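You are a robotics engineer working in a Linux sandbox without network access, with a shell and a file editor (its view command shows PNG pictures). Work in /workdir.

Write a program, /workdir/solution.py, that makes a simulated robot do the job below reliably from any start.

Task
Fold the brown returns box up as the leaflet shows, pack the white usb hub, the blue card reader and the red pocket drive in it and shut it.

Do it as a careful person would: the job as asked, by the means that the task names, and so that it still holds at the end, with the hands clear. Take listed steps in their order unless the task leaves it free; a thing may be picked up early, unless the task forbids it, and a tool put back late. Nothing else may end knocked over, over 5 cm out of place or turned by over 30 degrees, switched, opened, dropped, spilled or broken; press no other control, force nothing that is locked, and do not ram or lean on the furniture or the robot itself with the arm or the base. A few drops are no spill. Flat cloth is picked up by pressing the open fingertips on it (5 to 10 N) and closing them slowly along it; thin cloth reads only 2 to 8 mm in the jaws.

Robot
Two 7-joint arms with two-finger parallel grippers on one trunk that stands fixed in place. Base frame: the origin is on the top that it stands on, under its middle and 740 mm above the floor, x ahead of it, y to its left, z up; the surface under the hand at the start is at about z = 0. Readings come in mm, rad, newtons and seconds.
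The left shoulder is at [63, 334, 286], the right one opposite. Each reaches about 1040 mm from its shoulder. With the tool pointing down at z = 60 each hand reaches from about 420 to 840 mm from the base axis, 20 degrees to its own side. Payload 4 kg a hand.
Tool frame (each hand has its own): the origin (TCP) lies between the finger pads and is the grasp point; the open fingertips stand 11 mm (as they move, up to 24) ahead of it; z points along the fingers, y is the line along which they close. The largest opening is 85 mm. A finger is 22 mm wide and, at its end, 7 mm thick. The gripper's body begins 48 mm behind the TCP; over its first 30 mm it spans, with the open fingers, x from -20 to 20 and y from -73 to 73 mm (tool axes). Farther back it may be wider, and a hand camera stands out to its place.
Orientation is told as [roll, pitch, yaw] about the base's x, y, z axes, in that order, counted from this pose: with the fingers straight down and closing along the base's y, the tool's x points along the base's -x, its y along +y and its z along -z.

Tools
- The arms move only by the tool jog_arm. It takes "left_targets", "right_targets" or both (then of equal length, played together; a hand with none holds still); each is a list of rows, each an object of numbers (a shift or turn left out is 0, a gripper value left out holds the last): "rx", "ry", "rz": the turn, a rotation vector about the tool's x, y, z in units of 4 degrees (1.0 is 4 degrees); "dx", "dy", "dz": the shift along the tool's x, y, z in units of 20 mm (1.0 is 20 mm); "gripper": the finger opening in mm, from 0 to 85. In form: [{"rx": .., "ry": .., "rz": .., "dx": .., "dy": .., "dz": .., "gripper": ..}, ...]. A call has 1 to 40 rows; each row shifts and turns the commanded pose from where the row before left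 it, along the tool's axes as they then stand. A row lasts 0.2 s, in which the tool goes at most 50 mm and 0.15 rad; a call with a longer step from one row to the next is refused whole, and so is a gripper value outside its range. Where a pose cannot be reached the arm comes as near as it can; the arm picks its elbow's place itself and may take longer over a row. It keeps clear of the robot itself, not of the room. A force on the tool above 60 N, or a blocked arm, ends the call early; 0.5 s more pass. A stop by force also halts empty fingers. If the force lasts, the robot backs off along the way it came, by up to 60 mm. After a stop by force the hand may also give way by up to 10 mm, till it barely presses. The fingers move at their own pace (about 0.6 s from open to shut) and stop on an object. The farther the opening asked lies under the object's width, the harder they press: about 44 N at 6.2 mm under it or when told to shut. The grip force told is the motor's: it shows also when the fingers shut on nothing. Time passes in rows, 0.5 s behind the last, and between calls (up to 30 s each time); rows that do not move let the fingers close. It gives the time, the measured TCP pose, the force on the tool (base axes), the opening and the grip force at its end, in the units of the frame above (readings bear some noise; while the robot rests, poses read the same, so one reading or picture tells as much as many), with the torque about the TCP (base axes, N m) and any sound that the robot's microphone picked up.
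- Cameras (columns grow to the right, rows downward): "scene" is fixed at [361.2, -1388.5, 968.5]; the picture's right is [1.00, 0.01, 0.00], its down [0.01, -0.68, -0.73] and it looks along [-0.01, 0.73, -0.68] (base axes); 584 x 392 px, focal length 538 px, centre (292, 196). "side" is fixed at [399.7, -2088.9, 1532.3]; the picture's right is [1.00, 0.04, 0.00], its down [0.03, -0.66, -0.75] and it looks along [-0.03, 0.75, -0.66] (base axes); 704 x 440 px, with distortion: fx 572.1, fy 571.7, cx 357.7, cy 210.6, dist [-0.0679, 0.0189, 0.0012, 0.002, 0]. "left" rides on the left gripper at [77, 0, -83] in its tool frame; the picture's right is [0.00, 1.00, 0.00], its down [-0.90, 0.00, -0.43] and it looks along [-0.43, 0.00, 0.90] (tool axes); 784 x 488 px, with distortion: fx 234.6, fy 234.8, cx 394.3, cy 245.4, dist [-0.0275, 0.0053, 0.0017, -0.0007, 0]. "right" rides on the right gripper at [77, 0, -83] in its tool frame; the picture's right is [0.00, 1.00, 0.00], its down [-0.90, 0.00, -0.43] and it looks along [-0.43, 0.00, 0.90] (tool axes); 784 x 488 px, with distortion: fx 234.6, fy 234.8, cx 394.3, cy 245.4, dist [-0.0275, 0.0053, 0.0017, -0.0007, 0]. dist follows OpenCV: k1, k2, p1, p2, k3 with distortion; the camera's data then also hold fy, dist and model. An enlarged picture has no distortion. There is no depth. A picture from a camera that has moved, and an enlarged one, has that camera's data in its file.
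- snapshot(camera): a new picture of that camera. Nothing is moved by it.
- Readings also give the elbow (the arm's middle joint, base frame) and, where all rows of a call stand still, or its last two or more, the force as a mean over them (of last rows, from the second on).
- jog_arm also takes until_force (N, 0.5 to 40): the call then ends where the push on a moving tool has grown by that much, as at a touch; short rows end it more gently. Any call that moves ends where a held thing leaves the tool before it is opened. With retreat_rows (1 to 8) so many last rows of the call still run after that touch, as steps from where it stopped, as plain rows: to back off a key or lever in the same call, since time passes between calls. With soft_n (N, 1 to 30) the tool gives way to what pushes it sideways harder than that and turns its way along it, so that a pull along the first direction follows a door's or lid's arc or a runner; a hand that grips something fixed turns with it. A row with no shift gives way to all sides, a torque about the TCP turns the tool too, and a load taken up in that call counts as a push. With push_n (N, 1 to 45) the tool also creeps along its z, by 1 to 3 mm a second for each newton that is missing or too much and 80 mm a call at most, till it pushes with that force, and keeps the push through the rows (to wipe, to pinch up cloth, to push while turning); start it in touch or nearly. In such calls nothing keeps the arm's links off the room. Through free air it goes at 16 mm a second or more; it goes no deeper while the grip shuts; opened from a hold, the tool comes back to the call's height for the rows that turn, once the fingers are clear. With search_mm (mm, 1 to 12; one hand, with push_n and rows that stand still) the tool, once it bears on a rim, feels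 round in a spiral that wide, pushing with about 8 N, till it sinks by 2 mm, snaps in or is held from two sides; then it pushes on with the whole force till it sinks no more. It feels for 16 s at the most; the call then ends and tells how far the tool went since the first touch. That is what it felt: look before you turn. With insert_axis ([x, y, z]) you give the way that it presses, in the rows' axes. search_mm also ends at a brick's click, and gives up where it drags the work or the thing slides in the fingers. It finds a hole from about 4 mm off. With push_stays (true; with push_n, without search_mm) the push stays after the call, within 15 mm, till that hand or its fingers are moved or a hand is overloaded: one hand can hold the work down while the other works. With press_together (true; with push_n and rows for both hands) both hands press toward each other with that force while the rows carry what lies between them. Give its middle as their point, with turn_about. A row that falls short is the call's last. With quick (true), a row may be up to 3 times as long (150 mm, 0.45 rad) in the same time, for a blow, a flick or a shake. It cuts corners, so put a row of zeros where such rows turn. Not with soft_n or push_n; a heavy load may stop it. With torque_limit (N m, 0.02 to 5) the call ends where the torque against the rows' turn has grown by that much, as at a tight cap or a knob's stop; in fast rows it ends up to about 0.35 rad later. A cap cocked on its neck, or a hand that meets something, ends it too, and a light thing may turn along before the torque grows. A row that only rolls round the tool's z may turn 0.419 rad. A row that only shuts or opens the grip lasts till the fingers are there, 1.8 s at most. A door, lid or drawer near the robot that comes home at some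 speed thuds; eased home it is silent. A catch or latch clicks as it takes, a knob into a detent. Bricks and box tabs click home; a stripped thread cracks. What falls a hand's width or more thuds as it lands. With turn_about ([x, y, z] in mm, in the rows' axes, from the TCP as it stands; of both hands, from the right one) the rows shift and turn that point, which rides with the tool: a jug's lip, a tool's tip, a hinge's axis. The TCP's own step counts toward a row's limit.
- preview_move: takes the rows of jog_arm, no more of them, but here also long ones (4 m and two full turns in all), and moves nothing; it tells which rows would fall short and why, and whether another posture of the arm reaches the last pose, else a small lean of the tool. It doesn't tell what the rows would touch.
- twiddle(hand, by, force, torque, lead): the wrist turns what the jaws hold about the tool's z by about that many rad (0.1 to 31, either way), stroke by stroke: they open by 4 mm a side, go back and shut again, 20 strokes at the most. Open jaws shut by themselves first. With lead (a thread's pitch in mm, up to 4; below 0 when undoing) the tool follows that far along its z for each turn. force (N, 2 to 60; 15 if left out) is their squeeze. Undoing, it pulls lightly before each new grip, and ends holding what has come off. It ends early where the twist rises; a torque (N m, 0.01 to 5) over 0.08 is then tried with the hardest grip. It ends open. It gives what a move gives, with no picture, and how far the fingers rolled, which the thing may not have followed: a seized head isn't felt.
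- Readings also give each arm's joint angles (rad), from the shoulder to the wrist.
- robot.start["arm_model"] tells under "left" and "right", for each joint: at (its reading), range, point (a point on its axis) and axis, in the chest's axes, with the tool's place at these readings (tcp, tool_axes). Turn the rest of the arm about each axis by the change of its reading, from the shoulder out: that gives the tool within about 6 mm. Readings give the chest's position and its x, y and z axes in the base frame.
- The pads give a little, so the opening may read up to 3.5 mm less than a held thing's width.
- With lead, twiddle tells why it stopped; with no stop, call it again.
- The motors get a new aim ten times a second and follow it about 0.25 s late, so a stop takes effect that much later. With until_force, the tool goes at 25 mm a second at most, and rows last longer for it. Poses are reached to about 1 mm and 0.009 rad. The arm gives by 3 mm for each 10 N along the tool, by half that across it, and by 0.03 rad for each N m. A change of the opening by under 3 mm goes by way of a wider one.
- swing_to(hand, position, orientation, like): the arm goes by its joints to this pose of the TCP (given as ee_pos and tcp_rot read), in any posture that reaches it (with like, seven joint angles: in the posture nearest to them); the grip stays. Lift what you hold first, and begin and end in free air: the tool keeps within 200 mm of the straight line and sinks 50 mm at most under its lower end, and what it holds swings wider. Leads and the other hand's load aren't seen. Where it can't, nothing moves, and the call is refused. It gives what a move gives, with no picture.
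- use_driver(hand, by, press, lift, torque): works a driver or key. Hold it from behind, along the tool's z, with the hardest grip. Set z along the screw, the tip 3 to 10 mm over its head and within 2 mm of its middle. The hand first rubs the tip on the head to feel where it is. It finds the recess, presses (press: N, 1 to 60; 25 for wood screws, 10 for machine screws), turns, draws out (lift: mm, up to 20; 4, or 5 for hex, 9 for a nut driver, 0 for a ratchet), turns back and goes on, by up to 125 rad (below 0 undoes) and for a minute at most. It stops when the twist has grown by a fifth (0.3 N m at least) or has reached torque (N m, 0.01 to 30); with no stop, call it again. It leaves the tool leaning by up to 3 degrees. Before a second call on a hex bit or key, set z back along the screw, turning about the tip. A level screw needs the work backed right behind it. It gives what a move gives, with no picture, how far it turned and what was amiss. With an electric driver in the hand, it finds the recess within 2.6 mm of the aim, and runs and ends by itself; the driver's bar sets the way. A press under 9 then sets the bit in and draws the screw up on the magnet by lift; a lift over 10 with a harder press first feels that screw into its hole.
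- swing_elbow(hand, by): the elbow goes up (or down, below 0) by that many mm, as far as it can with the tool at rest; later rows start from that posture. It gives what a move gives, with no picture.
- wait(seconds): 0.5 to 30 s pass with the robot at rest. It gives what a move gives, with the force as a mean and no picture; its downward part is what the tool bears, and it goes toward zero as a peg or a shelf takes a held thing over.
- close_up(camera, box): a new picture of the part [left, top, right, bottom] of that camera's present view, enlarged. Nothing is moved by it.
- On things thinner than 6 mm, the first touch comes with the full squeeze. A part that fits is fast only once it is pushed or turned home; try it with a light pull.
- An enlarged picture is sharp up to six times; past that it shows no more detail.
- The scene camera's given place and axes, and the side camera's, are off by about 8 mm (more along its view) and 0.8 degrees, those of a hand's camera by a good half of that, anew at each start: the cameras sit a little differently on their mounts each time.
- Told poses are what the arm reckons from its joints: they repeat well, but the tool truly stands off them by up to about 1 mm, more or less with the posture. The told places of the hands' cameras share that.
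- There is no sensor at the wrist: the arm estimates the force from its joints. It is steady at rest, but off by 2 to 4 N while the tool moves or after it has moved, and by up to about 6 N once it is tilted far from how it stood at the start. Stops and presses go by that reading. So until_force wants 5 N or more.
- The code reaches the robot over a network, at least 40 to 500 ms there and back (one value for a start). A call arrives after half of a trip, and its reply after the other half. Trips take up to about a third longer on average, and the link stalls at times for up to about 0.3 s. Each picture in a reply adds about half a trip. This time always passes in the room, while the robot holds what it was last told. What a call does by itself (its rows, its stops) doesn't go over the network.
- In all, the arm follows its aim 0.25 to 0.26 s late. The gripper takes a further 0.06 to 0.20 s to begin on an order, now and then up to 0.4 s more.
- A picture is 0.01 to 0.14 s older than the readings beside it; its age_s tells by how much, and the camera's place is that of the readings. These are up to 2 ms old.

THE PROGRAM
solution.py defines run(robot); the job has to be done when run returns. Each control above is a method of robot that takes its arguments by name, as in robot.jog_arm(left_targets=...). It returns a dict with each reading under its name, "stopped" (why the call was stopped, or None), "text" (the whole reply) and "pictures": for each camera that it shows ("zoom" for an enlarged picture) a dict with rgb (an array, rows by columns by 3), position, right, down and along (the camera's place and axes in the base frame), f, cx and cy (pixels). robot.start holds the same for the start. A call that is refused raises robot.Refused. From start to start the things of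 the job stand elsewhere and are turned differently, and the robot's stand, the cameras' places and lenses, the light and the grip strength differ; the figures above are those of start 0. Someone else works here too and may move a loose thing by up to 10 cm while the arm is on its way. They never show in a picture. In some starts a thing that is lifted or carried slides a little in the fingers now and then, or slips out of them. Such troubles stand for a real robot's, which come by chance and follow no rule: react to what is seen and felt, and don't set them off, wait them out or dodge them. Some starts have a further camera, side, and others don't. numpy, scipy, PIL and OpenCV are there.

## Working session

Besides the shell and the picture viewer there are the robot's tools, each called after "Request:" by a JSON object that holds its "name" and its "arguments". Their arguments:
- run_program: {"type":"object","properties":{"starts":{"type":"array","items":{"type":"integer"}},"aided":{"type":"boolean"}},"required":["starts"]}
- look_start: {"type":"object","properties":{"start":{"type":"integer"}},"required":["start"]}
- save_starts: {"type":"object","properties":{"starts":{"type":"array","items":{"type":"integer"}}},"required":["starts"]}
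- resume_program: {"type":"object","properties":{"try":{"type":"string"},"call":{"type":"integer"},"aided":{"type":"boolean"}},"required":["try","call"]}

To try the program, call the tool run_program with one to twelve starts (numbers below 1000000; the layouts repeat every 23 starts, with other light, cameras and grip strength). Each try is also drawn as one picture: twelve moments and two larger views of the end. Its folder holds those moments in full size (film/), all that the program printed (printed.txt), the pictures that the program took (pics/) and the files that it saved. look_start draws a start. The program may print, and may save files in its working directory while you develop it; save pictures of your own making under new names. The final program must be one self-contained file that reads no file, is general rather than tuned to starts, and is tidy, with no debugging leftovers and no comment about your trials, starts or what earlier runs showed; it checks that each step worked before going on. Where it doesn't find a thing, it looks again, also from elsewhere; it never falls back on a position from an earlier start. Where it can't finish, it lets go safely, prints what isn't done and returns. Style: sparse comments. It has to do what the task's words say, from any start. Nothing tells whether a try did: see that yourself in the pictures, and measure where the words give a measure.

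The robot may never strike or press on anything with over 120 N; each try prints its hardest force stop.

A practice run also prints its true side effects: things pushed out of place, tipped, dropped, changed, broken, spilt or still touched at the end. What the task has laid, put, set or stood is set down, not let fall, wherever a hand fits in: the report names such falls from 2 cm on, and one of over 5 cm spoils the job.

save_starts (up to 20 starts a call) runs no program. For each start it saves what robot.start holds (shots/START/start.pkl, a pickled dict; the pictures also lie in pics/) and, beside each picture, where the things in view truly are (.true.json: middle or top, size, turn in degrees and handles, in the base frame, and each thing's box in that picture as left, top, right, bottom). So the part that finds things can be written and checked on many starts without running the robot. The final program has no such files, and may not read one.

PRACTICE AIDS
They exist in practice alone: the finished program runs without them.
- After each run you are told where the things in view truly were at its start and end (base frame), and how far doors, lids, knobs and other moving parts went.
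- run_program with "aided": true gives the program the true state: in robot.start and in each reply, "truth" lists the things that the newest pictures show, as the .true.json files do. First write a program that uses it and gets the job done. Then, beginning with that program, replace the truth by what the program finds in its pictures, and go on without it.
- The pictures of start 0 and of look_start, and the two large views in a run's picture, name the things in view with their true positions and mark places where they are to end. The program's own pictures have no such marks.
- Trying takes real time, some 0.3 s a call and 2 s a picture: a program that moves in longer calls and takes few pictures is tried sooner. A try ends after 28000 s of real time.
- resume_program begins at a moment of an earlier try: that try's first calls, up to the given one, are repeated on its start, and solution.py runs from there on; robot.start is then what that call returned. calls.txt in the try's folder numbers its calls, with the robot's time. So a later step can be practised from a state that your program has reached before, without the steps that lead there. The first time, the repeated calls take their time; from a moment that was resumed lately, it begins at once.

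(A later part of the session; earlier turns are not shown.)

```bash
cd /workdir; ls; wc -l src/*; cat m
```

```text
__pycache__
bak
data.py
dev.py
dry.py
e1.py
e_tmp.py
ed.py
geo.py
kin.py
lay.png
lay2.py
lg
m
mk.sh
mont.py
off.py
ops.py
ortho.py
p1.py
p10.py
p2.py
p3.py
p4.py
p5.py
p6.py
p7.py
p8.py
p9.py
pics
q1.py
q2.py
q3.py
q4.py
q5.py
reg.py
runs
shots
solution.py
src
start0
t.py
t2.py
t3.py
t4.py
tint.py
truth.py
v
xlib.py
   101 src/a_geom.py
   112 src/b_arm.py
    81 src/c_blank.py
   264 src/d_cell.py
   411 src/e_folds.py
   148 src/f_plan.py
   221 src/g1_view.py
   239 src/g2_eyes.py
   365 src/h_job.py
  1942 total
#!/usr/bin/env python3
"""m [truth|eyes|final] [peek] [try call]: builds solution.py"""
import sys,glob,re,base64,py_compile,os
os.chdir('/workdir'); a=sys.argv[1:]
src=''.join(open(f).read() for f in sorted(glob.glob('src/*.py')))
if a[0]=='final':
    src=re.sub(r'^ *(job|self)\.trace\(.*\n','',src,flags=re.M)
else:
    res={}
    for x in a:
        if '@' in x:
            d,c=x.split('@'); d='runs/'+d
            t=[float(l.split()[1]) for l in open(d+'/calls.txt') if l.split()[0]==c][0]
            res[t]=base64.b64encode(open(glob.glob(d+'/**/state_%s.pkl'%c,recursive=True)[0],'rb').read()).decode()
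    stop=[int(x[5:]) for x in a if x.startswith('stop=')]
    src+=open('dev.py').read()+'\nPEEK=%r\nSTOP=%r\nRESUME=%r\n'%('peek' in a,(stop+[None])[0],res)
    src+='class X(Dev,Job): pass\ndef run(robot): dev_run(robot,X)\n'
    if 'exp' in a: src+=open('e1.py').read()
open('solution.py','w').write(src); py_compile.compile('solution.py',doraise=True)
```

```bash
cd /workdir; cat src/g1_view.py
```

```text
MOUNT_SPREAD = np.array([3, 3, 7, .35, .35, .35])


def sort_colours(a, b, light):
    """From the logarithms of red/green, blue/green and green, each counted from the table's own."""
    table = (abs(a) < .13) & (abs(b + .08) < .21) & (light > -1.8)
    card = (abs(a - .47) < .16) & (b < .45 - 1.2 * a) & (light > -2.2)
    return {'table': table, 'card': card, 'off': ~table,
            'paper': (abs(a - .26) < .09) & (abs(b - .16) < .11) & (light > -.5),
            'red': (a > .52) & (b > .1 - .45 * a) & (light > -2) | (a > .34) & (b > 0) & (light > .1),
            'blue': (a < .13) & (b > .3) & (light > -1.5) | (a < .22) & (b > .26) & (light > 0)}


def hidden(eye, P, C, r):
    """Which of the points lie behind the balls."""
    rays, to = unit(P - eye), C - eye
    along = rays @ to.T
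    behind = (along > 0) & (along < np.linalg.norm(P - eye, axis=-1)[..., None]) & (np.sum(to * to, 1) - along ** 2 < r ** 2)
    return behind[..., np.linalg.norm(to, axis=1) > r + 15].any(-1)


class View:
    """An undistorted picture, sorted into colours where the robot does not hide the table.
    Views of one camera share its tints and the error of its mount."""

    def __init__(self, picture, tints, mount, balls):
        self.f = np.array([picture['f'], picture.get('fy', picture['f'])])
        self.centre = np.array([picture['cx'], picture['cy']]) - .5
        self.told = rigid(np.transpose([picture[k] for k in ('right', 'down', 'along')]), picture['position'])
        self.mount, rgb = mount, picture['rgb']
        self.size = np.array(rgb.shape[1::-1])
        if picture.get('dist') is not None:
            lens = np.vstack([np.column_stack([np.diag(self.f), self.centre]), EZ])
            rgb = cv2.undistort(rgb, lens, np.array(picture['dist']))
        r, g, b = np.moveaxis(np.log(cv2.GaussianBlur(rgb.astype('f4'), (0, 0), .7) + 2), -1, 0)
        shade = np.stack([r - g, b - g, g])
        lit = (b < g + .1) & (r + b < 2 * g - .25) & (g > 3.9)
        greenest = np.percentile(np.where(lit, r - g, 1), 2)
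        if greenest < (np.median(tints, 0)[0] + .06 if tints else 0):
            tints.append(np.median(shade[:, lit & (r - g < greenest + .1)], 1))
        tint = np.median(tints or [(-.24, -.18, 4.6)], 0)
        rays = (np.stack(np.meshgrid(*(np.arange(2, n, 4) for n in self.size)), -1) - self.centre) / self.f
        far = apply(self.told, np.dstack([rays, np.ones(rays.shape[:2])]) * 5000)
        free = cv2.resize(hidden(self.told[:3, 3], far, *balls).astype('u1'), g.shape[::-1]) == 0
        self.colours = {name: mask & free for name, mask in sort_colours(*shade - tint[:, None, None]).items()}
        self.over_table = free

    def project(self, P, mount=None):
        """Pixels, and pixels per mm; the latter is 0 for what is not in front of the camera."""
        mount = self.mount if mount is None else mount
        local = apply(inv(self.told @ rigid(cv2.Rodrigues(np.radians(mount[3:]))[0], mount[:3])), P)
        depth = np.maximum(local[..., 2], 10)
        return local[..., :2] / depth[..., None] * self.f + self.centre, np.where(depth > 10, self.f[0] / depth, 0)

    def read(self, image, pixels):
        u, v = np.moveaxis(np.clip(pixels + 1.5, 0, self.size + 1).astype(int), -1, 0)
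        return np.pad(image, 1)[v, u]

    def at(self, image, P):
        pixels, scale = self.project(P)
        return self.read(image, pixels) * (scale > 0)

    def covered(self, slabs):
        mask = np.zeros(self.size[::-1], 'u1')
        for part in slabs:
            pixels, scale = self.project(part)
            if scale.any():
                cv2.fillConvexPoly(mask, cv2.convexHull((pixels[scale > 0] * 8).astype('i4')), 1, shift=3)
        return mask > 0

    def silhouette(self, slabs):
        """Stretches of the slabs' edges that bound the whole: number, face, pixel, outward normal, pixels per mm."""
        mask = self.covered(slabs)
        (A, a), (B, b) = (self.project(np.concatenate([np.roll(part, k, 0) for part in slabs])) for k in (0, 1))
        number = np.tile(np.nonzero((a * b).all(1))[0], 2)
        normal = unit((A - B)[number].sum(1)[:, ::-1] * (1, -1) + 1e-9) * np.repeat((1, -1), len(number) // 2)[:, None]
        middle, scale = self.project(stretches(slabs))
        face = np.argmax(np.sum(middle[number] * normal[:, None], -1), 1)
        pixel = middle[number, face]
        keep = (np.abs(pixel - self.size / 2) < self.size / 2 - 5).all(1)
        for out in (2, 4):
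            keep &= ~self.read(mask, pixel + out * normal)
        return number[keep], face[keep], pixel[keep], normal[keep], scale[number, face][keep]

    def edges(self, pixel, normal, reach, inside, outside):
        """How many pixels outward from each point the one colour gives way to the other; nan where it does not."""
        t = np.arange(-60, 60.1, .5)
        lines = (pixel[:, None] + t[:, None] * normal[:, None]).astype('f4')
        sign = self.colours[inside].astype('f4') - self.colours[outside]
        s = cv2.remap(cv2.GaussianBlur(sign, (0, 0), .9), lines, None, cv2.INTER_LINEAR)
        crossing = (s > 0) & (np.roll(s, -1, 1) <= 0) & (np.roll(s, 5, 1) > .4) & (np.roll(s, -6, 1) < -.4)
        far = np.where(crossing, np.abs(t), 999)
        rows, k = np.arange(len(s)), np.argmin(far[:, :-1], 1)
        offset = t[k] + .5 * s[rows, k] / np.maximum(s[rows, k] - s[rows, k + 1], 1e-6)
        return np.where(far[rows, k] < np.minimum(reach + 1, 55), offset, np.nan)


def slab(outline, thickness, spacing):
    """Nodes (n, 2, 3) round the lower and the upper face of a convex slab."""
    nodes = np.concatenate([np.linspace(a, b, 1 + int(np.hypot(*np.subtract(a, b)) / spacing), endpoint=False)
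                            for a, b in zip(outline, outline[1:] + outline[:1])])
    return np.stack([np.column_stack([nodes, np.full(len(nodes), z)]) for z in (0, thickness)], 1)


def stretches(slabs):
    return np.concatenate([(part + np.roll(part, 1, 0)) / 2 for part in slabs])


def numbers(T, *more):
    return np.array([T[0, 3], T[1, 3], yaw_of(T), *more])


def spots(frame, half, step):
    return apply(frame, [(x, y, 0) for x in np.arange(-half[0], half[0], step) for y in np.arange(-half[1], half[1], step)])


class Shape:
    """A thing's slabs as a function of its numbers, of which the first are x, y and yaw."""

    def __init__(self, parts, inside, outside, grain, enough=0, full_turn=360):
        self.parts, self.inside, self.outside = parts, inside, outside
        self.grain, self.enough, self.yaws = grain, enough, range(0, full_turn, 10)

    def slabs(self, x):
        return [apply(flat(*x[:3]), part) for part in self.parts(x[3:])]

    def fit(self, views, x, spread, reaches=(24, 12, 6, 4, 3), mounts=()):
        """Moves the numbers, and these cameras' mounts, till the silhouette lies on the edges in the views."""
        n, prior = len(x), np.concatenate([x, *(0 * m for m in mounts)])
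        x, spread = np.concatenate([x, *mounts]), np.concatenate([spread, *[MOUNT_SPREAD] * len(mounts)])
        for reach in reaches:
            slabs, rows = self.slabs(x[:n]), [np.zeros((0, len(x) + 1))]
            nudged = np.array([stretches(self.slabs(x[:n] + .1 * d)) for d in np.eye(n)])
            for view in views:
                number, face, pixel, normal, scale = view.silhouette(slabs)
                if not len(number):
                    continue
                change = np.zeros((len(x), len(number), 2))
                change[:n] = view.project(nudged[:, number, face])[0] - pixel
                for k in (n + 6 * i for i, mount in enumerate(mounts) if mount is view.mount):
                    points = stretches(slabs)[number, face]
                    change[k:k + 6] = [view.project(points, view.mount + .1 * d)[0] - pixel for d in np.eye(6)]
                offset = view.edges(pixel, normal, reach * scale, self.inside, self.outside)
                row = np.column_stack([np.sum(change * normal, -1).T * 10, offset]) / np.hypot(.5, .7 * scale)[:, None]
                rows.append(row[np.isfinite(offset)])
            J, r, step = np.concatenate(rows)[:, :-1], np.concatenate(rows)[:, -1], 0 * x
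            for _ in range(5):
                weighted = J.T * .3 / (1 + ((r - J @ step) / (reach / 2.5)) ** 2)
                step = np.linalg.solve(weighted @ J + np.diag(spread ** -2.), weighted @ r + (prior - x) / spread ** 2)
            x = x + step
            for i, mount in enumerate(mounts):
                mount[:] = x[n + 6 * i:n + 6 * i + 6]
        return x[:n]

    def verdict(self, views, x, slack=2):
        """How many stretches of the silhouette the views bear out, and how many they contradict."""
        slabs, good, bad = self.slabs(x), 0, 0
        for view in views:
            _, _, pixel, normal, scale = view.silhouette(slabs)
            step = normal * (1.5 + slack * scale[:, None])
            own, rest, mask = view.colours[self.inside], view.colours[self.outside], view.covered(slabs)
            good += np.sum(view.read(own, pixel - step) & view.read(rest, pixel + step))
            bad += np.sum(view.read(rest & mask, pixel - step) | view.read(own & ~mask & view.over_table, pixel + step))
        return good, bad

    def contradicted(self, views, x, slack=5):
        good, bad = self.verdict(views, x, slack)
        return bad > 13 + good / 5

    def best(self, views, guesses, spread, slack=2):
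        """The fit that the views bear out best, the first guess being favoured; None if they bear out none."""
        fits = [self.fit(views, x, spread, np.maximum(slack, (self.grain * 1.2, self.grain * .7, 6, 4, 3))) for x in guesses]
        if not fits:
            return None
        good, bad = np.transpose([self.verdict(views, x, slack) for x in fits])
        merit = np.where((good >= self.enough) & (bad < good * (.18 + (slack / 25) ** 2)), (good - 3 * bad) / (good + bad + 30), -9)
        merit[0] += .03
        return fits[np.argmax(merit)] if merit.max() > -8 else None

    def search(self, views, more, frame, half, count=5):
        """The few places in this rectangle where the thing's colour is seen inside it and the ground's around it."""
        parts = [part[:, 1] for part in self.parts(more)]
        inner = np.concatenate([.7 * part + .3 * part.mean(0) for part in parts])
        outer = np.concatenate([part + unit(part - part.mean(0)) * self.grain for part in parts]) * (1, 1, 0)
        for part in parts:
            hull = cv2.convexHull(part[:, :2].astype('f4'))
            outer = outer[[cv2.pointPolygonTest(hull, (u, v), True) < -self.grain / 3 for u, v, _ in outer.tolist()]]
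        inner, outer = (points[::1 + len(points) // 50] for points in (inner, outer))
        images = [[view.colours[colour].astype('f4') for colour in (self.inside, self.outside)] for view in views]
        places = spots(frame, half, self.grain * .8)
        places = places[sum((view.at(own - rest, places + 5 * EZ) for view, (own, rest) in zip(views, images)), places[:, 2]) >= 0]
        merit, yaws, found = np.zeros((len(places), len(self.yaws))), np.array(self.yaws), []
        for view, (own, rest) in zip(views, images):
            for (k, yaw), (points, image) in product(enumerate(yaws), ((inner, 2 * own - 2 * rest), (outer, rest - own / 2))):
                merit[:, k] += view.at(image, apply(flat(0, 0, yaw), points) + places[:, None]).mean(1)
        for _ in range(min(count, len(places))):
            i, k = np.unravel_index(np.argmax(merit), merit.shape)
            found.append(np.array([*places[i, :2], yaws[k], *more]))
            merit[np.ix_(np.linalg.norm(places - places[i], axis=1) < 2 * self.grain, np.cos(np.radians(yaws - yaws[k])) > .9)] = -99
        return found


def item_shape(name):
    """Its fourth number tells how far up the sides are in shade, where they take on the table's colour."""
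    length, width, height, _ = ITEMS[name]
    block = slab(symmetric([(length / 2, -width / 2), (length / 2, width / 2)]), height, 6) + EZ * BOARD / 2
    return Shape(lambda shade: [block + np.outer((1, 0), EZ) * np.clip(shade[0], 0, height)], name.split()[0], 'ground', 10, 18, 180)


CREASES = [name for name in PANELS if name != 'base']
CARD = [(name, slab(panel[3], BOARD, 9)) for name, panel in PANELS.items()] + \
       [('inner', slab(mirrored([(37.5, -190), (70.5, -190), (70.5, -196), (37.5, -196)], s), BOARD, 9)) for s in (-1, 1)]
SHEET = slab(symmetric([(210, 0), (210, 305)]), 2, 15)
STAND = [apply(shift(0, -96.5) @ turn(EX, 60.2), SHEET), apply(shift(0, -96.5), SHEET * (1, .633, 1))]
BOX = Shape(lambda angles: [apply(panel_frame(name, dict(zip(CREASES, angles))), part) for name, part in CARD],
            'card', 'table', 20, 60)
LEAFLET = Shape(lambda _: STAND, 'paper', 'table', 30, 25)
TABLE = Shape(lambda half: [slab(symmetric([(1, -1), (1, 1)]), 0, .04) * (*half, 1)], 'table', 'off', 30)
SHAPES = {name: item_shape(name) for name in ITEMS}
```

```bash
cd /workdir; cat src/g2_eyes.py
```

```text
CAMERA = np.array([77., 0., -83.])


class Sight(Planner):
    """Makes out the things in the pictures."""

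    def __init__(self, robot):
        super().__init__(robot)
        self.tints = {camera: [] for camera in robot.start['pictures']}
        self.mounts = {camera: np.zeros(6) for camera in robot.start['pictures']}
        self.earlier, self.expected, self.former, self.leeway = dict(FLAT), {}, {}, 10

    def body(self):
        parts = [self.balls(hand) for hand in HANDS]
        parts += [(np.linspace(a, b, 16), np.full(16, size)) for a, b, size in MAST]
        return tuple(map(np.concatenate, zip(*parts)))

    def shoot(self, camera):
        picture = self.note(self.robot.snapshot(camera=camera))['pictures'][camera]
        view = View(picture, self.tints[camera], self.mounts[camera], self.body())
        if self.table:
            view.over_table = view.covered(TABLE.slabs(numbers(self.table[0], *self.table[1] - 15)))
        return view

    def find_table(self, views, slack):
        P = spots(np.eye(4), (1500, 1500), 10)
        votes = sum(view.at(view.colours['table'] * 2 - view.colours['off'], P) for view in views)
        mask = cv2.morphologyEx((votes > 0).reshape(300, 300).astype('u1'), cv2.MORPH_OPEN, np.ones((4, 4), 'u1'))
        count, labels = cv2.connectedComponents(cv2.dilate(mask, np.ones((35, 35), 'u1')))
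        if count < 2:
            return False
        top = (labels * mask).ravel() == 1 + np.argmax(np.bincount(labels[mask > 0])[1:])
        centre, size, yaw = cv2.minAreaRect(P[top, :2].astype('f4'))
        x = TABLE.fit(views, np.array([*centre, yaw, *np.divide(size, 2)]), np.array([20, 20, 3, 20, 20]),
                      np.maximum(slack, (50, 30, 16, 8)))
        self.table = flat(*x[:3]), x[3:]
        return True

    def find_leaflet(self, views, slack):
        """The wall runs along the table's edge behind it."""
        x = LEAFLET.best(views, LEAFLET.search(views, (), *self.table), np.array([30, 30, 10]), slack)
        if x is not None:
            self.leaflet, (frame, half) = flat(*x), self.table
            sides = [(s * frame[:2, k], s * frame[:2, k] @ frame[:2, 3] + half[k] + 10) for k in (0, 1) for s in (1, -1)]
            self.wall = max(sides, key=lambda side: side[0] @ self.leaflet[:2, 1])
        return x is not None

    def box_numbers(self):
        return numbers(self.box, *(self.folds[name] for name in CREASES))

    def find_box(self, views, before=None, slack=2):
        """Each crease lies somewhere between its angle before the present step and its expected one."""
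        was, last, now = (np.array([folds[name] for name in CREASES])
                          for folds in (self.earlier, before or self.folds, self.folds))
        moving = np.abs(now - was) > 6
        angles = [now] + [now + t * (was - now) * moving for t in (.5, 1, .25, .75, -.15) if moving.any()]
        angles += [last] if min(np.abs(last - a).max() for a in angles) > 6 else []
        spread = np.concatenate([(20, 20, 8), np.where(moving, 8, np.where(np.abs(now) > 3, 2, .3))])
        x = None
        if self.box is not None:
            x = BOX.best(views, [numbers(self.box, *a) for a in angles], spread, slack)
        if x is None:
            places = BOX.search(views, now, *self.table, count=4)
            x = BOX.best(views, [np.append(p[:3], a) for p in places for a in angles[:3]], spread, slack)
        if x is not None:
            self.relocate(flat(*x[:3]))
            self.folds = {'base': 0, **dict(zip(CREASES, x[3:]))}
        return x is not None

    def relocate(self, box):
        """What is packed goes with the box."""
        for name in filter(self.packed, ITEMS):
            self.items[name] = box @ inv(self.box) @ self.items[name]
        self.box = box

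    def find_item(self, name, views):
        """An item that is seen not to be in its place, and nowhere else, is forgotten."""
        shape, spread, shades, x = SHAPES[name], np.array([20, 20, 15, 3]), (0, 15), None
        standing = [part for part in BOX.slabs(self.box_numbers()) if part[..., 2].max() > 10]
        for view in views:
            leaflet = view.covered([apply(self.leaflet, part * (1.05, 1.1, 1.05)) for part in STAND])
            view.colours['white'] = view.colours['paper'] & ~leaflet
            view.colours['ground'] = (view.colours['table'] | view.colours['card']) & ~view.covered(standing) & ~leaflet
        if name in self.items:
            self.former[name] = self.items[name]
            guesses = [numbers(self.items[name], shade) for shade in shades]
            x = shape.best(views, guesses, spread)
            if x is None and not all(shape.contradicted(views, guess) for guess in guesses):
                return
        if x is None:
            self.items.pop(name, None)
            places = shape.search(views, (0,), *self.table)
            x = shape.best(views, [np.append(place[:3], shade) for place in places for shade in shades], spread)
        if x is not None:
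            on_card = panel_gap(np.array([[*x[:2], 0]]), np.ones(1), PANELS, self.box, self.folds, fingers=True) < -10
            self.items[name] = raised(flat(*x[:3]), BOARD * on_card)

    def packed(self, name):
        if name not in self.items or self.folds['back'] < 20:
            return False
        return bool((np.abs(apply(inv(self.box) @ self.items[name], footprint(name))[:, :2] - (0, 4)) < (88, 72)).all())


class Eyes(Sight):
    """Takes the hands' cameras to where they see what is wanted."""

    def rise(self, hand):
        here, arm = self.pose(hand), self.arms[hand]
        inward = unit(arm.base - here[:3, 3] * (1, 1, 0))
        for height, back in product((180, 130, 80), (0, 60, 120, 180)):
            way = [raised(here, 70), shift(*inward * back + EZ * height) @ here]
            Q, room = arm.follow(np.array([way]), start=self.joints(hand))
            if room[0] > .15 and self.free_space(hand, Q[0]).min() > SAFE:
                return self.move(hand, way)

    def hover(self, points, height, earlier, hands=HANDS, offsets=None):
        """A view of the points from above, unlike those from the earlier poses; None if no hand gets one."""
        centre = (points.min(0) + points.max(0)) / 2 * (1, 1, 0)
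        if offsets is None:
            offsets = [0 * EX] + [apply(turn(EZ, bearing), EX * radius) for radius in (80, 170, 300) for bearing in range(0, 360, 45)]
        columns = [np.linspace(arm.base, arm.base + 300 * EZ, 8) for arm in self.arms.values()]
        columns = np.concatenate(columns + [np.linspace(a, b, 12) for a, b, _ in MAST[::2]])
        poses, costs = [], []
        for offset, azimuth in product(offsets, range(0, 360, 30)):
            eye = centre + offset + height * EZ
            aim = turn(np.cross(EZ, offset + 1e-6), np.degrees(np.arctan2(np.linalg.norm(offset), height)))
            poses.append(shift(*eye) @ aim @ leaning(8, azimuth) @ shift(*-CAMERA))
            x, y, z = apply(inv(poses[-1] @ shift(*CAMERA) @ turn(EY, -25.6)), points).T
            seen = (np.abs(y) < 1.5 * z) & (x < .95 * z) & (x > -.15 * z) & ~hidden(eye, points, columns, np.full(len(columns), 45))
            costs.append(np.linalg.norm(offset) / 6 + 100 * (1 - seen.mean()) +
                         sum(80 * np.exp(-np.dot(apart(poses[-1], T), (1 / 400, 1 / 1.2))) for T in earlier))
        best = self.choose(np.array(poses)[:, None], 85, PANELS, costs, hands)
        if best is None:
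            return None
        _, hand, i, Q = best
        earlier.append(poses[i])
        cone = np.concatenate([points + t * (apply(poses[i], CAMERA) - points) for t in (.1, .35, .6)])
        cone = cone[np.linalg.norm((cone - self.arms[other(hand)].base)[:, :2], axis=1) > 200]
        try:
            with suppress(Failed):
                self.make_way(other(hand), Q, points=cone)
            self.travel(hand, poses[i], Q[0])
            self.grip(hand, 85)
        except Failed as trouble:
            print('Trouble:', trouble)
            return None
        return self.shoot(hand)

    def box_views(self, hands=HANDS, scales=(1, 1, 1.2, 1.2, 1, 1.3), offsets=None):
        points, earlier = outline_points(self.folds), []
        height = 230 + .32 * np.ptp(points[:, 1]) + .6 * max(0, points[:, 2].max() - 60)
        views = (self.hover(apply(self.box, points), height * scale, earlier, hands, offsets) for scale in scales)
        return filter(None, views)

    def calibrate(self, scales):
        """Learns how the hands' cameras sit on their mounts, from views of the flat blank that have to agree."""
        spread, mounts = np.array([20, 20, 8] + [.01] * len(CREASES)), [self.mounts[hand] for hand in HANDS]
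        for _ in range(3):
            views = [view for hand in HANDS for view in self.box_views([hand], scales)]
            x = BOX.best(views, BOX.search(views, np.zeros(len(CREASES)), *self.table), spread, 12)
            if x is not None:
                x = BOX.fit(views, x, spread, (20, 12, 8, 6, 4, 3, 3), mounts)
                self.box = flat(*x[:3])
                if not any(BOX.contradicted([view], x) for view in views):
                    return views
        raise Failed('the views of the blank do not agree')

    def survey(self):
        for hand in HANDS:
            self.rise(hand)
        views = [self.shoot(camera) for camera in self.mounts]
        for spin in (40, -80, 0):
            if self.find_table(views, 25) and self.find_leaflet(views, 25) and self.find_box(views, slack=25):
                break
            if not spin:
                raise Failed('the table, the leaflet or the blank is not to be seen')
            for hand in HANDS:
                self.attempt(hand, [self.aim[hand] @ turn(EZ, spin)])
                views.append(self.shoot(hand))
        self.folds, self.wall = dict(FLAT), (self.wall[0], self.wall[1] - 40)
        views = [view for view in views if any(view.mount is self.mounts[hand] for hand in HANDS)] + self.calibrate((1, 1, 1))
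        self.find_table(views, 0)
        self.find_leaflet(views, 6)
        for name in ITEMS:
            self.find_item(name, views)
        self.hunt()

    def hunt(self):
        """Looks for the items whose place is not known, round where they last were and all over the table."""
        (frame, half), earlier = self.table, []
        along = np.eye(3)[np.argmax(half)] * half.max()
        near = [(T, 120) for name, T in self.former.items() if name not in self.items]
        wide = [(T, 200) for T in (self.box, *(frame @ shift(*k * along) for k in (.6, -.6, 0, .8, -.8)))]
        for centre, size in 2 * (2 * near + wide):
            lost = [name for name in ITEMS if name not in self.items]
            if not lost:
                return
            view = self.hover(spots(centre, (size, size), size / 2.5), 180 + size, earlier)
            for name in lost if view else ():
                self.find_item(name, [view])
        if len(self.items) < len(ITEMS):
            raise Failed('the %s is not to be seen' % ' or the '.join(set(ITEMS) - set(self.items)))

    def overlook(self):
        """Looks at the box, whose expected folds may or may not have been made, and at what lies around it."""
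        before, self.folds, self.expected = self.folds, {**self.folds, **self.expected}, {}
        aslant = [self.box[:3, :3] @ apply(turn(EZ, bearing), 280 * EX) for bearing in range(-20, 201, 20)]
        from_aside = list(islice(self.box_views(offsets=aslant), int(self.folds['lid'] > 60)))
        for view in self.box_views():
            if self.find_box([view, *from_aside], before) or from_aside and self.find_box([view], before):
                break
        else:
            raise Failed('the box is not to be made out')
        if LEAFLET.contradicted([view], numbers(self.leaflet), 10):
            self.find_leaflet([view], 6)
        for name in ITEMS:
            if not (self.packed(name) and self.folds['lid'] > 30):
                self.find_item(name, [view])
        self.hunt()

    def glance(self, hand):
        """The box's place as this hand sees it from where it is."""
        views = [self.shoot(hand)]
        if BOX.contradicted(views, self.box_numbers(), self.leeway):
            raise Failed('the box is not where it was')
        return flat(*BOX.fit(views, self.box_numbers(), np.array([2, 2, .6] + [.01] * len(CREASES)), (10, 6, 4, 3))[:3])

    def spot(self, name, hand):
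        """Looks for an item with the hand that is over it; tells whether it is still where it was."""
        before = self.items[name]
        self.find_item(name, [self.shoot(hand)])
        if name not in self.items:
            self.hunt()
            return False
        turned = (yaw_of(inv(before) @ self.items[name]) + 90) % 180 - 90
        self.items[name] = shift(*self.items[name][:3, 3] - before[:3, 3]) @ before @ turn(EZ, turned)
        return apart(before, self.items[name])[0] < 15 and abs(turned) < 15
```

```bash
cd /workdir; cat src/h_job.py
```

```text
class Job(Eyes):
    def pin(self, hand, T, force):
        """Holds the card down with shut fingers, which would creep aside if the arm's give were not allowed for."""
        self.touch(hand, T)
        z = T[:3, 2]
        soft = .3 + .8 * (1 - z[2] ** 2)
        force = min(force, 17 / soft)
        self.move(hand, [shift(*.8 * force * (.8 * z[2] * z * (1, 1, 0) - soft * EZ)) @ self.aim[hand]], pace=(3, .1))
        while self.press(hand, force):
            force -= 5
            if force < 12:
                raise Failed('the %s hand cannot hold the card down' % hand)

    def clasp(self, hand, width):
        held = self.grip(hand, 0)
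        self.trace('clasp', hand)
        if not max(width - 6, .8) < held < width + 5:
            raise Failed('the %s hand holds %.0f mm in place of %.0f' % (hand, held, width))

    def scoop(self, hand, frame, scoop, first, last, preload=6):
        """Pushes a panel round from the first angle to the last; tells its crease's frame as it was felt."""
        frame = raised(frame, self.touch(hand, frame @ scoop.at_edge(-scoop.outside)))
        if first > scoop.lifted + 3:
            first, lag = max(first - 10, scoop.lifted), 3
            self.move(hand, [frame @ shift(15) @ scoop.push(first), frame @ scoop.push(first, lag)], pace=(8, .1))
        else:
            first, inset, lag = scoop.lifted, 0, 0
            self.move(hand, [raised(frame @ scoop.at_edge(-scoop.outside), .3), raised(frame @ scoop.at_edge(0), -.5)],
                      pace=(3, .1))
            while lag < preload:
                inset += preload + 1.5 - lag
                if inset > preload + 16:
                    raise Failed('the %s hand feels no edge' % hand)
                self.move(hand, [raised(frame @ scoop.at_edge(inset), -2)], pace=(2.5, .1))
                lag = frame[:3, 0] @ (self.pose(hand)[:3, 3] - self.aim[hand][:3, 3])
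            self.trace('edge', hand, inset, lag)
            frame = frame @ shift(lag - inset)
            self.move(hand, [frame @ T for T in scoop.lift(lag)], pace=(2, .03))
        self.move(hand, [frame @ scoop.push(a, lag) for a in np.linspace(first, last, 2 + int((last - first) / 5))[1:]],
                  pace=(6, .05))
        return frame

    def make(self, fold):
        margin, *choice = self.team(fold, self.box)
        if margin <= 0:
            raise Failed('the hands cannot get at the box where it lies')
        hand, i, Q, hold, H = choice
        holder = other(hand)
        self.trace('team', None, margin, hand, i, hold[-1][:3, 3], hold[-1][:3, 2] * 10)
        self.travel_both({hand: (self.box @ fold.ways[i, 0], Q[0]), holder: (self.box @ hold[0], H[0])})
        self.grip(hand, fold.opening)
        self.grip(holder, fold.hold_opening)
        self.glance(holder)
        seen = self.glance(hand)
        fold.take_hold(self, holder, self.box @ hold)
        self.box = self.glance(hand) @ inv(seen) @ self.box
        self.expected = fold.result
        fold.perform(self, hand, fold.variants[i])
        fold.let_go(self, holder)

    def retreat(self):
        for hand in sorted(HANDS, key=lambda h: self.asked[h] == 0 and self.opening(h) < 1):
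            self.aim[hand] = self.pose(hand)
            if self.aim[hand][2, 3] < 130:
                if self.asked[hand] == 0 and self.opening(hand) > 1:
                    self.attempt(hand, [self.aim[hand]], min(85, self.opening(hand) + 18))
                self.attempt(hand, [raised(self.aim[hand], 130 - self.aim[hand][2, 3])], pace=(12, .1))

    def handles(self):
        """Ways to take hold of the box, the opening for them, and the thickness between the fingers."""
        if self.folds['inner'] > 80:
            return wall_grips((0, 45, -45), (0, 25, -25))[0], 35, 9.5
        walls = [s for s in (1, -1) if self.folds['side', s] > 80]
        if walls:
            poses = [panel_frame(('side', s), self.folds) @ turn(EZ, lean, (s * 150, y, 0)) @
                     tool((s * 158, y, BOARD / 2), -s * EX, spin * EY)
                     for s in walls for y in (0, 35, -35) for lean in (0, 20, -20) for spin in (1, -1)]
            return [[T @ shift(z=-75), T] for T in poses], 35, BOARD
        poses = [touching((0, y, BOARD), leaning(0, 0, spin), -EZ, 85) for y in (40, -30, -120, 110, 200)
                 for spin in range(0, 360, 45)]
        return [[raised(T, 110), T] for T in poses], 85, 0

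    def slide(self, path):
        """Slides the box along as much of the path as one hand can go."""
        handles, opening, thickness = self.handles()
        for count in sorted({len(path) * k // 6 for k in range(1, 7)} - {0, 1}, reverse=True):
            ways = np.array([[path[0] @ over, *(path[:count] @ at), path[count - 1] @ over] for over, at in handles])
            best = self.choose(ways, opening, costs=[np.linalg.norm(at[:2, 3] - MIDDLE[:2]) / 30 for _, at in handles])
            if best:
                break
        else:
            raise Failed('no hand can slide the box')
        _, hand, i, Q = best
        self.trace('slide', None, hand, count, len(path), best[0])
        self.begin(hand, ways[i, 0], Q, opening, placed(path[:count], outline_points(self.folds)).reshape(-1, 3) + 60 * EZ)
        self.glance(hand)
        if thickness:
            self.move(hand, ways[i, 1:2])
            self.clasp(hand, thickness)
            self.move(hand, ways[i, 2:-1], pace=(20, .1), holding=True)
            self.grip(hand, opening)
        else:
            self.drag(hand, ways[i, 1:-1], 12)
        self.relocate(path[count - 1])
        self.move(hand, ways[i, -1:])
        self.overlook()

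    def around(self, name, P, box, folds):
        """Distances from the points to each panel and to each of the other items."""
        blocks = [(box @ panel_frame(panel, folds), *BOUNDS[panel]) for panel in PANELS]
        for item in set(self.items) - {name}:
            length, width, height, _ = ITEMS[item]
            blocks.append((self.items[item], (-length / 2, -width / 2, 0), (length / 2, width / 2, height)))
        return np.array([block_distance(P, *block) for block in blocks])

    def knuckle_gap(self, name, poses, opening, box, folds):
        C, r = placed_spheres(poses, opening)
        return (self.around(name, C[..., r > 15, :], box, folds) - r[r > 15]).min((0, -1))

    def grip_margins(self, name, place, box, folds, picking=True):
        """For each hand and each grip on an item in this place; to pick it, the fingers need room beside it."""
        width, takes = ITEMS[name][1], place @ item_grips(name)[0]
        reach = [self.rate(hand, takes, width + 22)[1].reshape(3, -1).max(0) for hand in HANDS]
        margins = np.minimum(reach, panel_gap(*placed_spheres(takes, width + 22), PANELS, box, folds).min(1))
        if not picking:
            return margins
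        margins = np.minimum(margins, 2 + 2 * self.knuckle_gap(name, takes, width + 22, box, folds).min(1))
        fingers = placed(takes[:, 1], np.array([(0, s * (width / 2 + out), tip(width) - 13) for s in (1, -1) for out in (4, 15)]))
        return np.where(self.around(name, fingers, box, folds).min((0, 2)) < 10, -9, margins)

    def carrying(self, name, start, goal, box, folds):
        """The best way for a hand to take an item from the start to the goal, as choose tells it, and the way."""
        width, ends, (grips, prices) = ITEMS[name][1], [goal, goal @ turn(EZ, 180)], item_grips(name)
        at_start = self.grip_margins(name, start, box, folds)
        if max(start[2, 3], goal[2, 3]) > 1 and folds['back'] > 20:
            at_start[:, 6:] = -9
        fits = np.array([np.minimum(at_start, self.grip_margins(name, end, box, folds, False)).max(0) for end in ends])
        outline = apply(box, outline_points(folds))
        tall, t, ways, costs = outline[outline[:, 2] > 10], np.linspace(0, 1, 13), [], []
        for (k, end), (bulge, high) in product(enumerate(ends), [(b, 0) for b in (0, 130, -130, 260, -260)] + [(0, 1)]):
            aside = np.cross(unit(end[:3, 3] - start[:3, 3] + 1e-3), EZ) * bulge
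            path = [shift(*aside * np.sin(np.pi * u)) @ T for u, T in zip(t, [start] + between(start, end, 12))]
            near = [tall[np.linalg.norm(tall[:, :2] - T[:2, 3], axis=1) < 150, 2] for T in path]
            heights = [max(z.max() * (high and 0 < u < 1) + 35, 75) if len(z) else 30 for z, u in zip(near, t)]
            path = list(map(raised, path, heights))
            P = placed(np.array(path), footprint(name))
            gaps = np.min([self.table_gap(P.mean(1)) - 10, leaflet_distance(P, self.leaflet).min(1), self.stand_gap(P).min(1)], 0)
            for i in np.argsort(prices - fits[k] + 99 * (fits[k] < 3))[:5]:
                if fits[k, i] > 3 and gaps.min() > min(gaps[0], gaps[-1], 35) - 3:
                    ways.append([*(start @ grips[i]), *(path @ grips[i, 1]), *(end @ grips[i, ::-1])])
                    costs.append(abs(bulge) / 25 + 40 * high + prices[i] + apart(start, end)[1])
        if ways:
            ways, costs = np.array(ways), np.array(costs)
            C, r = placed_spheres(ways[:, 2:-2], width)
            clear = panel_gap(C, r, PANELS, box, folds, fingers=True).min(1) > 3
            costs += 2 * np.maximum(0, 25 - (leaflet_distance(C, self.leaflet) - r).min((1, 2)))
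            best = clear.any() and self.choose(ways[clear], width + 22, costs=costs[clear])
            if best:
                return *best, ways[clear][best[2]]

    def set_down(self, hand, over, T):
        """Lowers what the hand holds, and tries a little to the side where it meets something too early."""
        for aside in (0, 7, -7, 14, -14, 0):
            along = shift(*unit(T[:3, 0] * (1, 1, 0)) * aside)
            self.move(hand, [along @ over], holding=True)
            stopped = self.attempt(hand, [along @ raised(T, -3)], pace=(4, .1), holding=True, until_force=5)
            self.trace('down', hand, aside, stopped and stopped[:40])
            if self.pose(hand)[2, 3] < T[2, 3] + 11 or 'left the tool' in (stopped or ''):
                return
            self.move(hand, [along @ over], holding=True)
        raise Failed('there is no room to set the item down')

    def transfer(self, name, goal):
        width, before = ITEMS[name][1], self.items[name]
        _, hand, _, Q, way = self.carrying(name, before, goal, self.box, self.folds)
        self.trace('transfer', None, name, hand, before[:2, 3], goal[:2, 3])
        self.begin(hand, way[0], Q, width + 22)
        if not self.spot(name, hand):
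            return
        way[:3] = self.items[name] @ inv(before) @ way[:3]
        self.move(hand, [way[0], raised(way[1], 25)])
        if self.attempt(hand, way[1:2], pace=(5, .1), until_force=8):
            self.shunned.append((hand, Q[0]))
            if len(self.shunned) > 1:
                self.move(hand, way[:1])
                self.nudge(name)
            raise Failed('the %s hand met something beside the %s' % (hand, name))
        self.clasp(hand, width)
        in_hand = inv(self.aim[hand]) @ self.items[name]
        try:
            for part in np.array_split(way[2:-2], 3):
                self.move(hand, part, pace=(22, .12), holding=True)
            self.glance(hand)
            self.set_down(hand, way[-3], way[-2])
        except Failed as trouble:
            print('Trouble:', trouble)
            if self.opening(hand) > width - 6:
                passed = np.argmin([apart(T, self.pose(hand))[0] for T in way[2:-2]])
                self.move(hand, way[2 + passed:1:-1], pace=(22, .12), holding=True)
                self.set_down(hand, way[2], way[1])
        self.items[name] = raised(flat(*numbers(self.aim[hand] @ in_hand)), goal[2, 3])
        self.grip(hand, width + 10)
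        self.leave(hand, 35)
        self.spot(name, hand)
        if np.linalg.norm(self.items[name][:2, 3] - goal[:2, 3]) > 25 or all(map(self.packed, ITEMS)):
            self.overlook()

    def nudge(self, name, goals=None):
        """Drags an item by its top to one of the goals; by default, to where the fingers can get round it."""
        (length, width, height, _), start = ITEMS[name], self.items[name]
        eases = [0]
        if goals is None:
            goals = [start @ shift(*apply(turn(EZ, bearing), far * EX)) for far in (40, 75, 115) for bearing in range(0, 360, 30)]
            eases = [self.grip_margins(name, T, self.box, self.folds).max() - apart(start, T)[0] / 12 for T in goals]
        core = slab(symmetric([(length / 2 - 5, 5 - width / 2), (length / 2 - 5, width / 2 - 5)]), 2, 6)[:, 1]
        pads = [(0, 0)] + [(u * (length / 2 - 13), v * (width / 2 - 9)) for u, v in product((1, -1), (0, 1, -1))]
        grips, prices = map(np.array, presses(pads, height))
        options = []
        for ease, goal in sorted(zip(eases, goals), key=lambda pair: -pair[0]):
            path = np.array([start] + between(start, shift(*goal[:3, 3] - start[:3, 3]) @ start, 12))
            P = placed(path, core)
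            gaps = np.array([*self.around(name, P, self.box, self.folds), self.stand_gap(P), self.table_gap(P) - 10,
                             leaflet_distance(P, self.leaflet) - 20]).min(-1)
            if len(options) < 6 and (gaps > np.minimum(gaps[:, :1], 14) - 2.5).all():
                ways = np.array([[start @ over, *(path[::4] @ on), path[-1] @ over] for over, on in grips])
                tight = np.maximum(0, 5 - self.knuckle_gap(name, ways, 0, self.box, self.folds).min(1))
                best = self.choose(ways, 0, PANELS, prices + 4 * tight)
                if best:
                    options.append((ease + min(best[0], 10) / 2, best[1], best[3], ways[best[2]], path[-1]))
        if not options:
            raise Failed('the hands cannot get at the %s' % name)
        _, hand, Q, way, end = max(options, key=lambda option: option[0])
        self.trace('nudge', None, name, hand, start[:2, 3], end[:2, 3], way[1, :3, 2] * 10)
        self.begin(hand, way[0], Q, 60)
        if self.spot(name, hand):
            self.grip(hand, 0)
            self.drag(hand, shift(*self.items[name][:3, 3] - start[:3, 3]) @ way[1:-1], 9)
            self.items[name] = end
            self.move(hand, [raised(self.aim[hand], 20), way[-1]], [0, 60])
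            self.spot(name, hand)

    def swept(self, places, folds, fold=None):
        """Points of the table under the box in these places, and under the hand that makes the fold in the last."""
        edge = np.concatenate([apply(panel_frame(name, folds), part[:, 0]) for name, part in CARD])
        points = [placed(places, MIDDLE + k * (edge - MIDDLE)).reshape(-1, 3) for k in (1, .7, .4)]
        if fold:
            C, r = placed_spheres(places[-1] @ fold.ways, fold.opening)
            points += [(C + r[:, None] * apply(turn(EZ, a), EX))[C[..., 2] < r + 25] for a in range(0, 360, 45)]
        return np.concatenate(points)[:, :2]

    def coming(self, steps, places):
        """Points of the table that will be needed once the box is in the first of the places."""
        points = []
        for fold, place, after in zip(steps, places, places[1:] + places[-1:]):
            points.append(self.swept(place[None], fold.folds, fold))
            if after is not place:
                folds = {**fold.folds, **fold.result}
                points.append(self.swept(self.box_path(place, after, folds), folds))
        return np.concatenate(points)

    def set_aside(self, name, now, later, box, folds):
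        """Takes an item clear of the points needed now; if possible, also of those needed later, and to a spot from
        which it can be packed into the box."""
        if self.grip_margins(name, self.items[name], self.box, self.folds).max() < 6:
            return self.nudge(name)
        frame, half = self.table
        goals = np.array([flat(*p[:2], yaw_of(frame) + yaw) for p in spots(frame, half, 20) for yaw in (0, 90)])
        P = placed(goals, footprint(name))
        others = np.concatenate([apply(T, footprint(n)) for n, T in self.items.items() if n != name])
        free = np.min([cKDTree(now).query(P[..., :2])[0] - 18, cKDTree(others).query(P)[0] - 35, self.table_gap(P) - 15,
                       leaflet_distance(P, self.leaflet) - 45, self.stand_gap(P) - 25], (0, 2))
        goals, P, free = goals[free > 0], P[free > 0], free[free > 0]
        upright = (goals[:, None, None] @ item_grips(name)[0][:2]).reshape(-1, 2, 4, 4)
        ease = np.max([self.rate(hand, upright, 70, swivels=(0,))[1].reshape(-1, 2) for hand in HANDS], (0, 2))
        lasting, middle = cKDTree(np.vstack([now, later])).query(P[..., :2])[0].min(1), goals[:, :3, 3]
        merit = np.interp(lasting, (10, 18, 35), (0, 500, 700)) + np.interp(ease, (-9, 5, 30), (0, 600, 900)) + \
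            8 * np.minimum(free, 20) - np.linalg.norm(middle - self.items[name][:3, 3], axis=1)
        slot, tried, options = box @ shift(*ITEMS[name][3], BOARD), [np.linalg.norm(middle - self.items[name][:3, 3], axis=1)], []
        for i in np.argsort(-merit):
            if len(tried) < 50 and min(far[i] for far in tried) > 40 + len(tried):
                tried.append(np.linalg.norm(middle - middle[i], axis=1))
                there = self.carrying(name, self.items[name], goals[i], self.box, self.folds)
                if there:
                    onward = (self.carrying(name, goals[i], slot, box, folds) or [-99])[0]
                    options.append((merit[i] / 20 + there[0] + onward, i))
                    if min(there[0], onward) > 0:
                        break
        if options:
            self.transfer(name, goals[max(options)[1]])
        else:
            self.nudge(name)

    def bring(self, steps, places):
        """Clears the items out of the way and slides the box to its place for the first of the steps."""
        wanted, stuck = min(self.team(steps[0], places[0])[0] - 4, 15), False
        for _ in range(14):
            before, off = self.box, self.distance(self.box, places[0])
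            there = off < 12 or off < (90 if stuck else 45) and self.team(steps[0], self.box)[0] > wanted
            path = self.box[None] if there else self.box_path(self.box, places[0], self.folds)
            if stuck and not there:
                path = self.with_detour(path)
            now = self.swept(path, self.folds, steps[0])
            room = {name: cKDTree(now).query(apply(T, footprint(name))[:, :2])[0].min()
                    for name, T in self.items.items() if not self.packed(name)}
            if min(room.values(), default=99) < 10:
                self.set_aside(min(room, key=room.get), now, self.coming(steps, places), places[-1], steps[-1].folds)
            elif there:
                return
            else:
                self.slide(path)
                stuck = self.distance(before, self.box) < 20
        raise Failed('the box does not get to its place')

    def pack(self):
        for _ in range(10):
            name = next((name for name in ITEMS if not self.packed(name)), None)
            if name is None:
                return
            slot = self.box @ shift(*ITEMS[name][3], BOARD)
            if self.carrying(name, self.items[name], slot, self.box, self.folds):
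                self.transfer(name, slot)
            elif apart(self.items[name], slot)[0] < 40:
                self.nudge(name, [slot])
            else:
                under = self.swept(self.box[None], self.folds)
                self.set_aside(name, under, under, self.box, self.folds)
        raise Failed('not all items are in the box')

    def work(self, steps, places):
        close_views = []
        for k, fold in enumerate(steps):
            self.earlier, self.shunned = self.folds, []
            for attempt in range(6):
                self.leeway = 10 + 3 * attempt
                try:
                    self.bring(steps[k:], places[k:])
                    close_views = close_views or self.calibrate((1, 1, .6, .6))
                    if fold is steps[-1]:
                        self.pack()
                    self.make(fold)
                except Failed as trouble:
                    print('Trouble:', trouble)
                    self.retreat()
                self.overlook()
                if fold.done(self):
                    break
            else:
                raise Failed('the %s is not folded' % (fold.name,))


def run(robot):
    job, steps = Job(robot), leaflet_steps()
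    try:
        job.survey()
        job.work(steps, job.plan(steps))
    except (Failed, robot.Refused) as trouble:
        with suppress(robot.Refused):
            job.retreat()
        print('The job is not done:', trouble)
        print('Not folded:', [fold.name for fold in steps if not fold.done(job)])
        print('Not packed:', [name for name in ITEMS if not job.packed(name)])
    else:
        print('The box is folded, packed and shut.')
```

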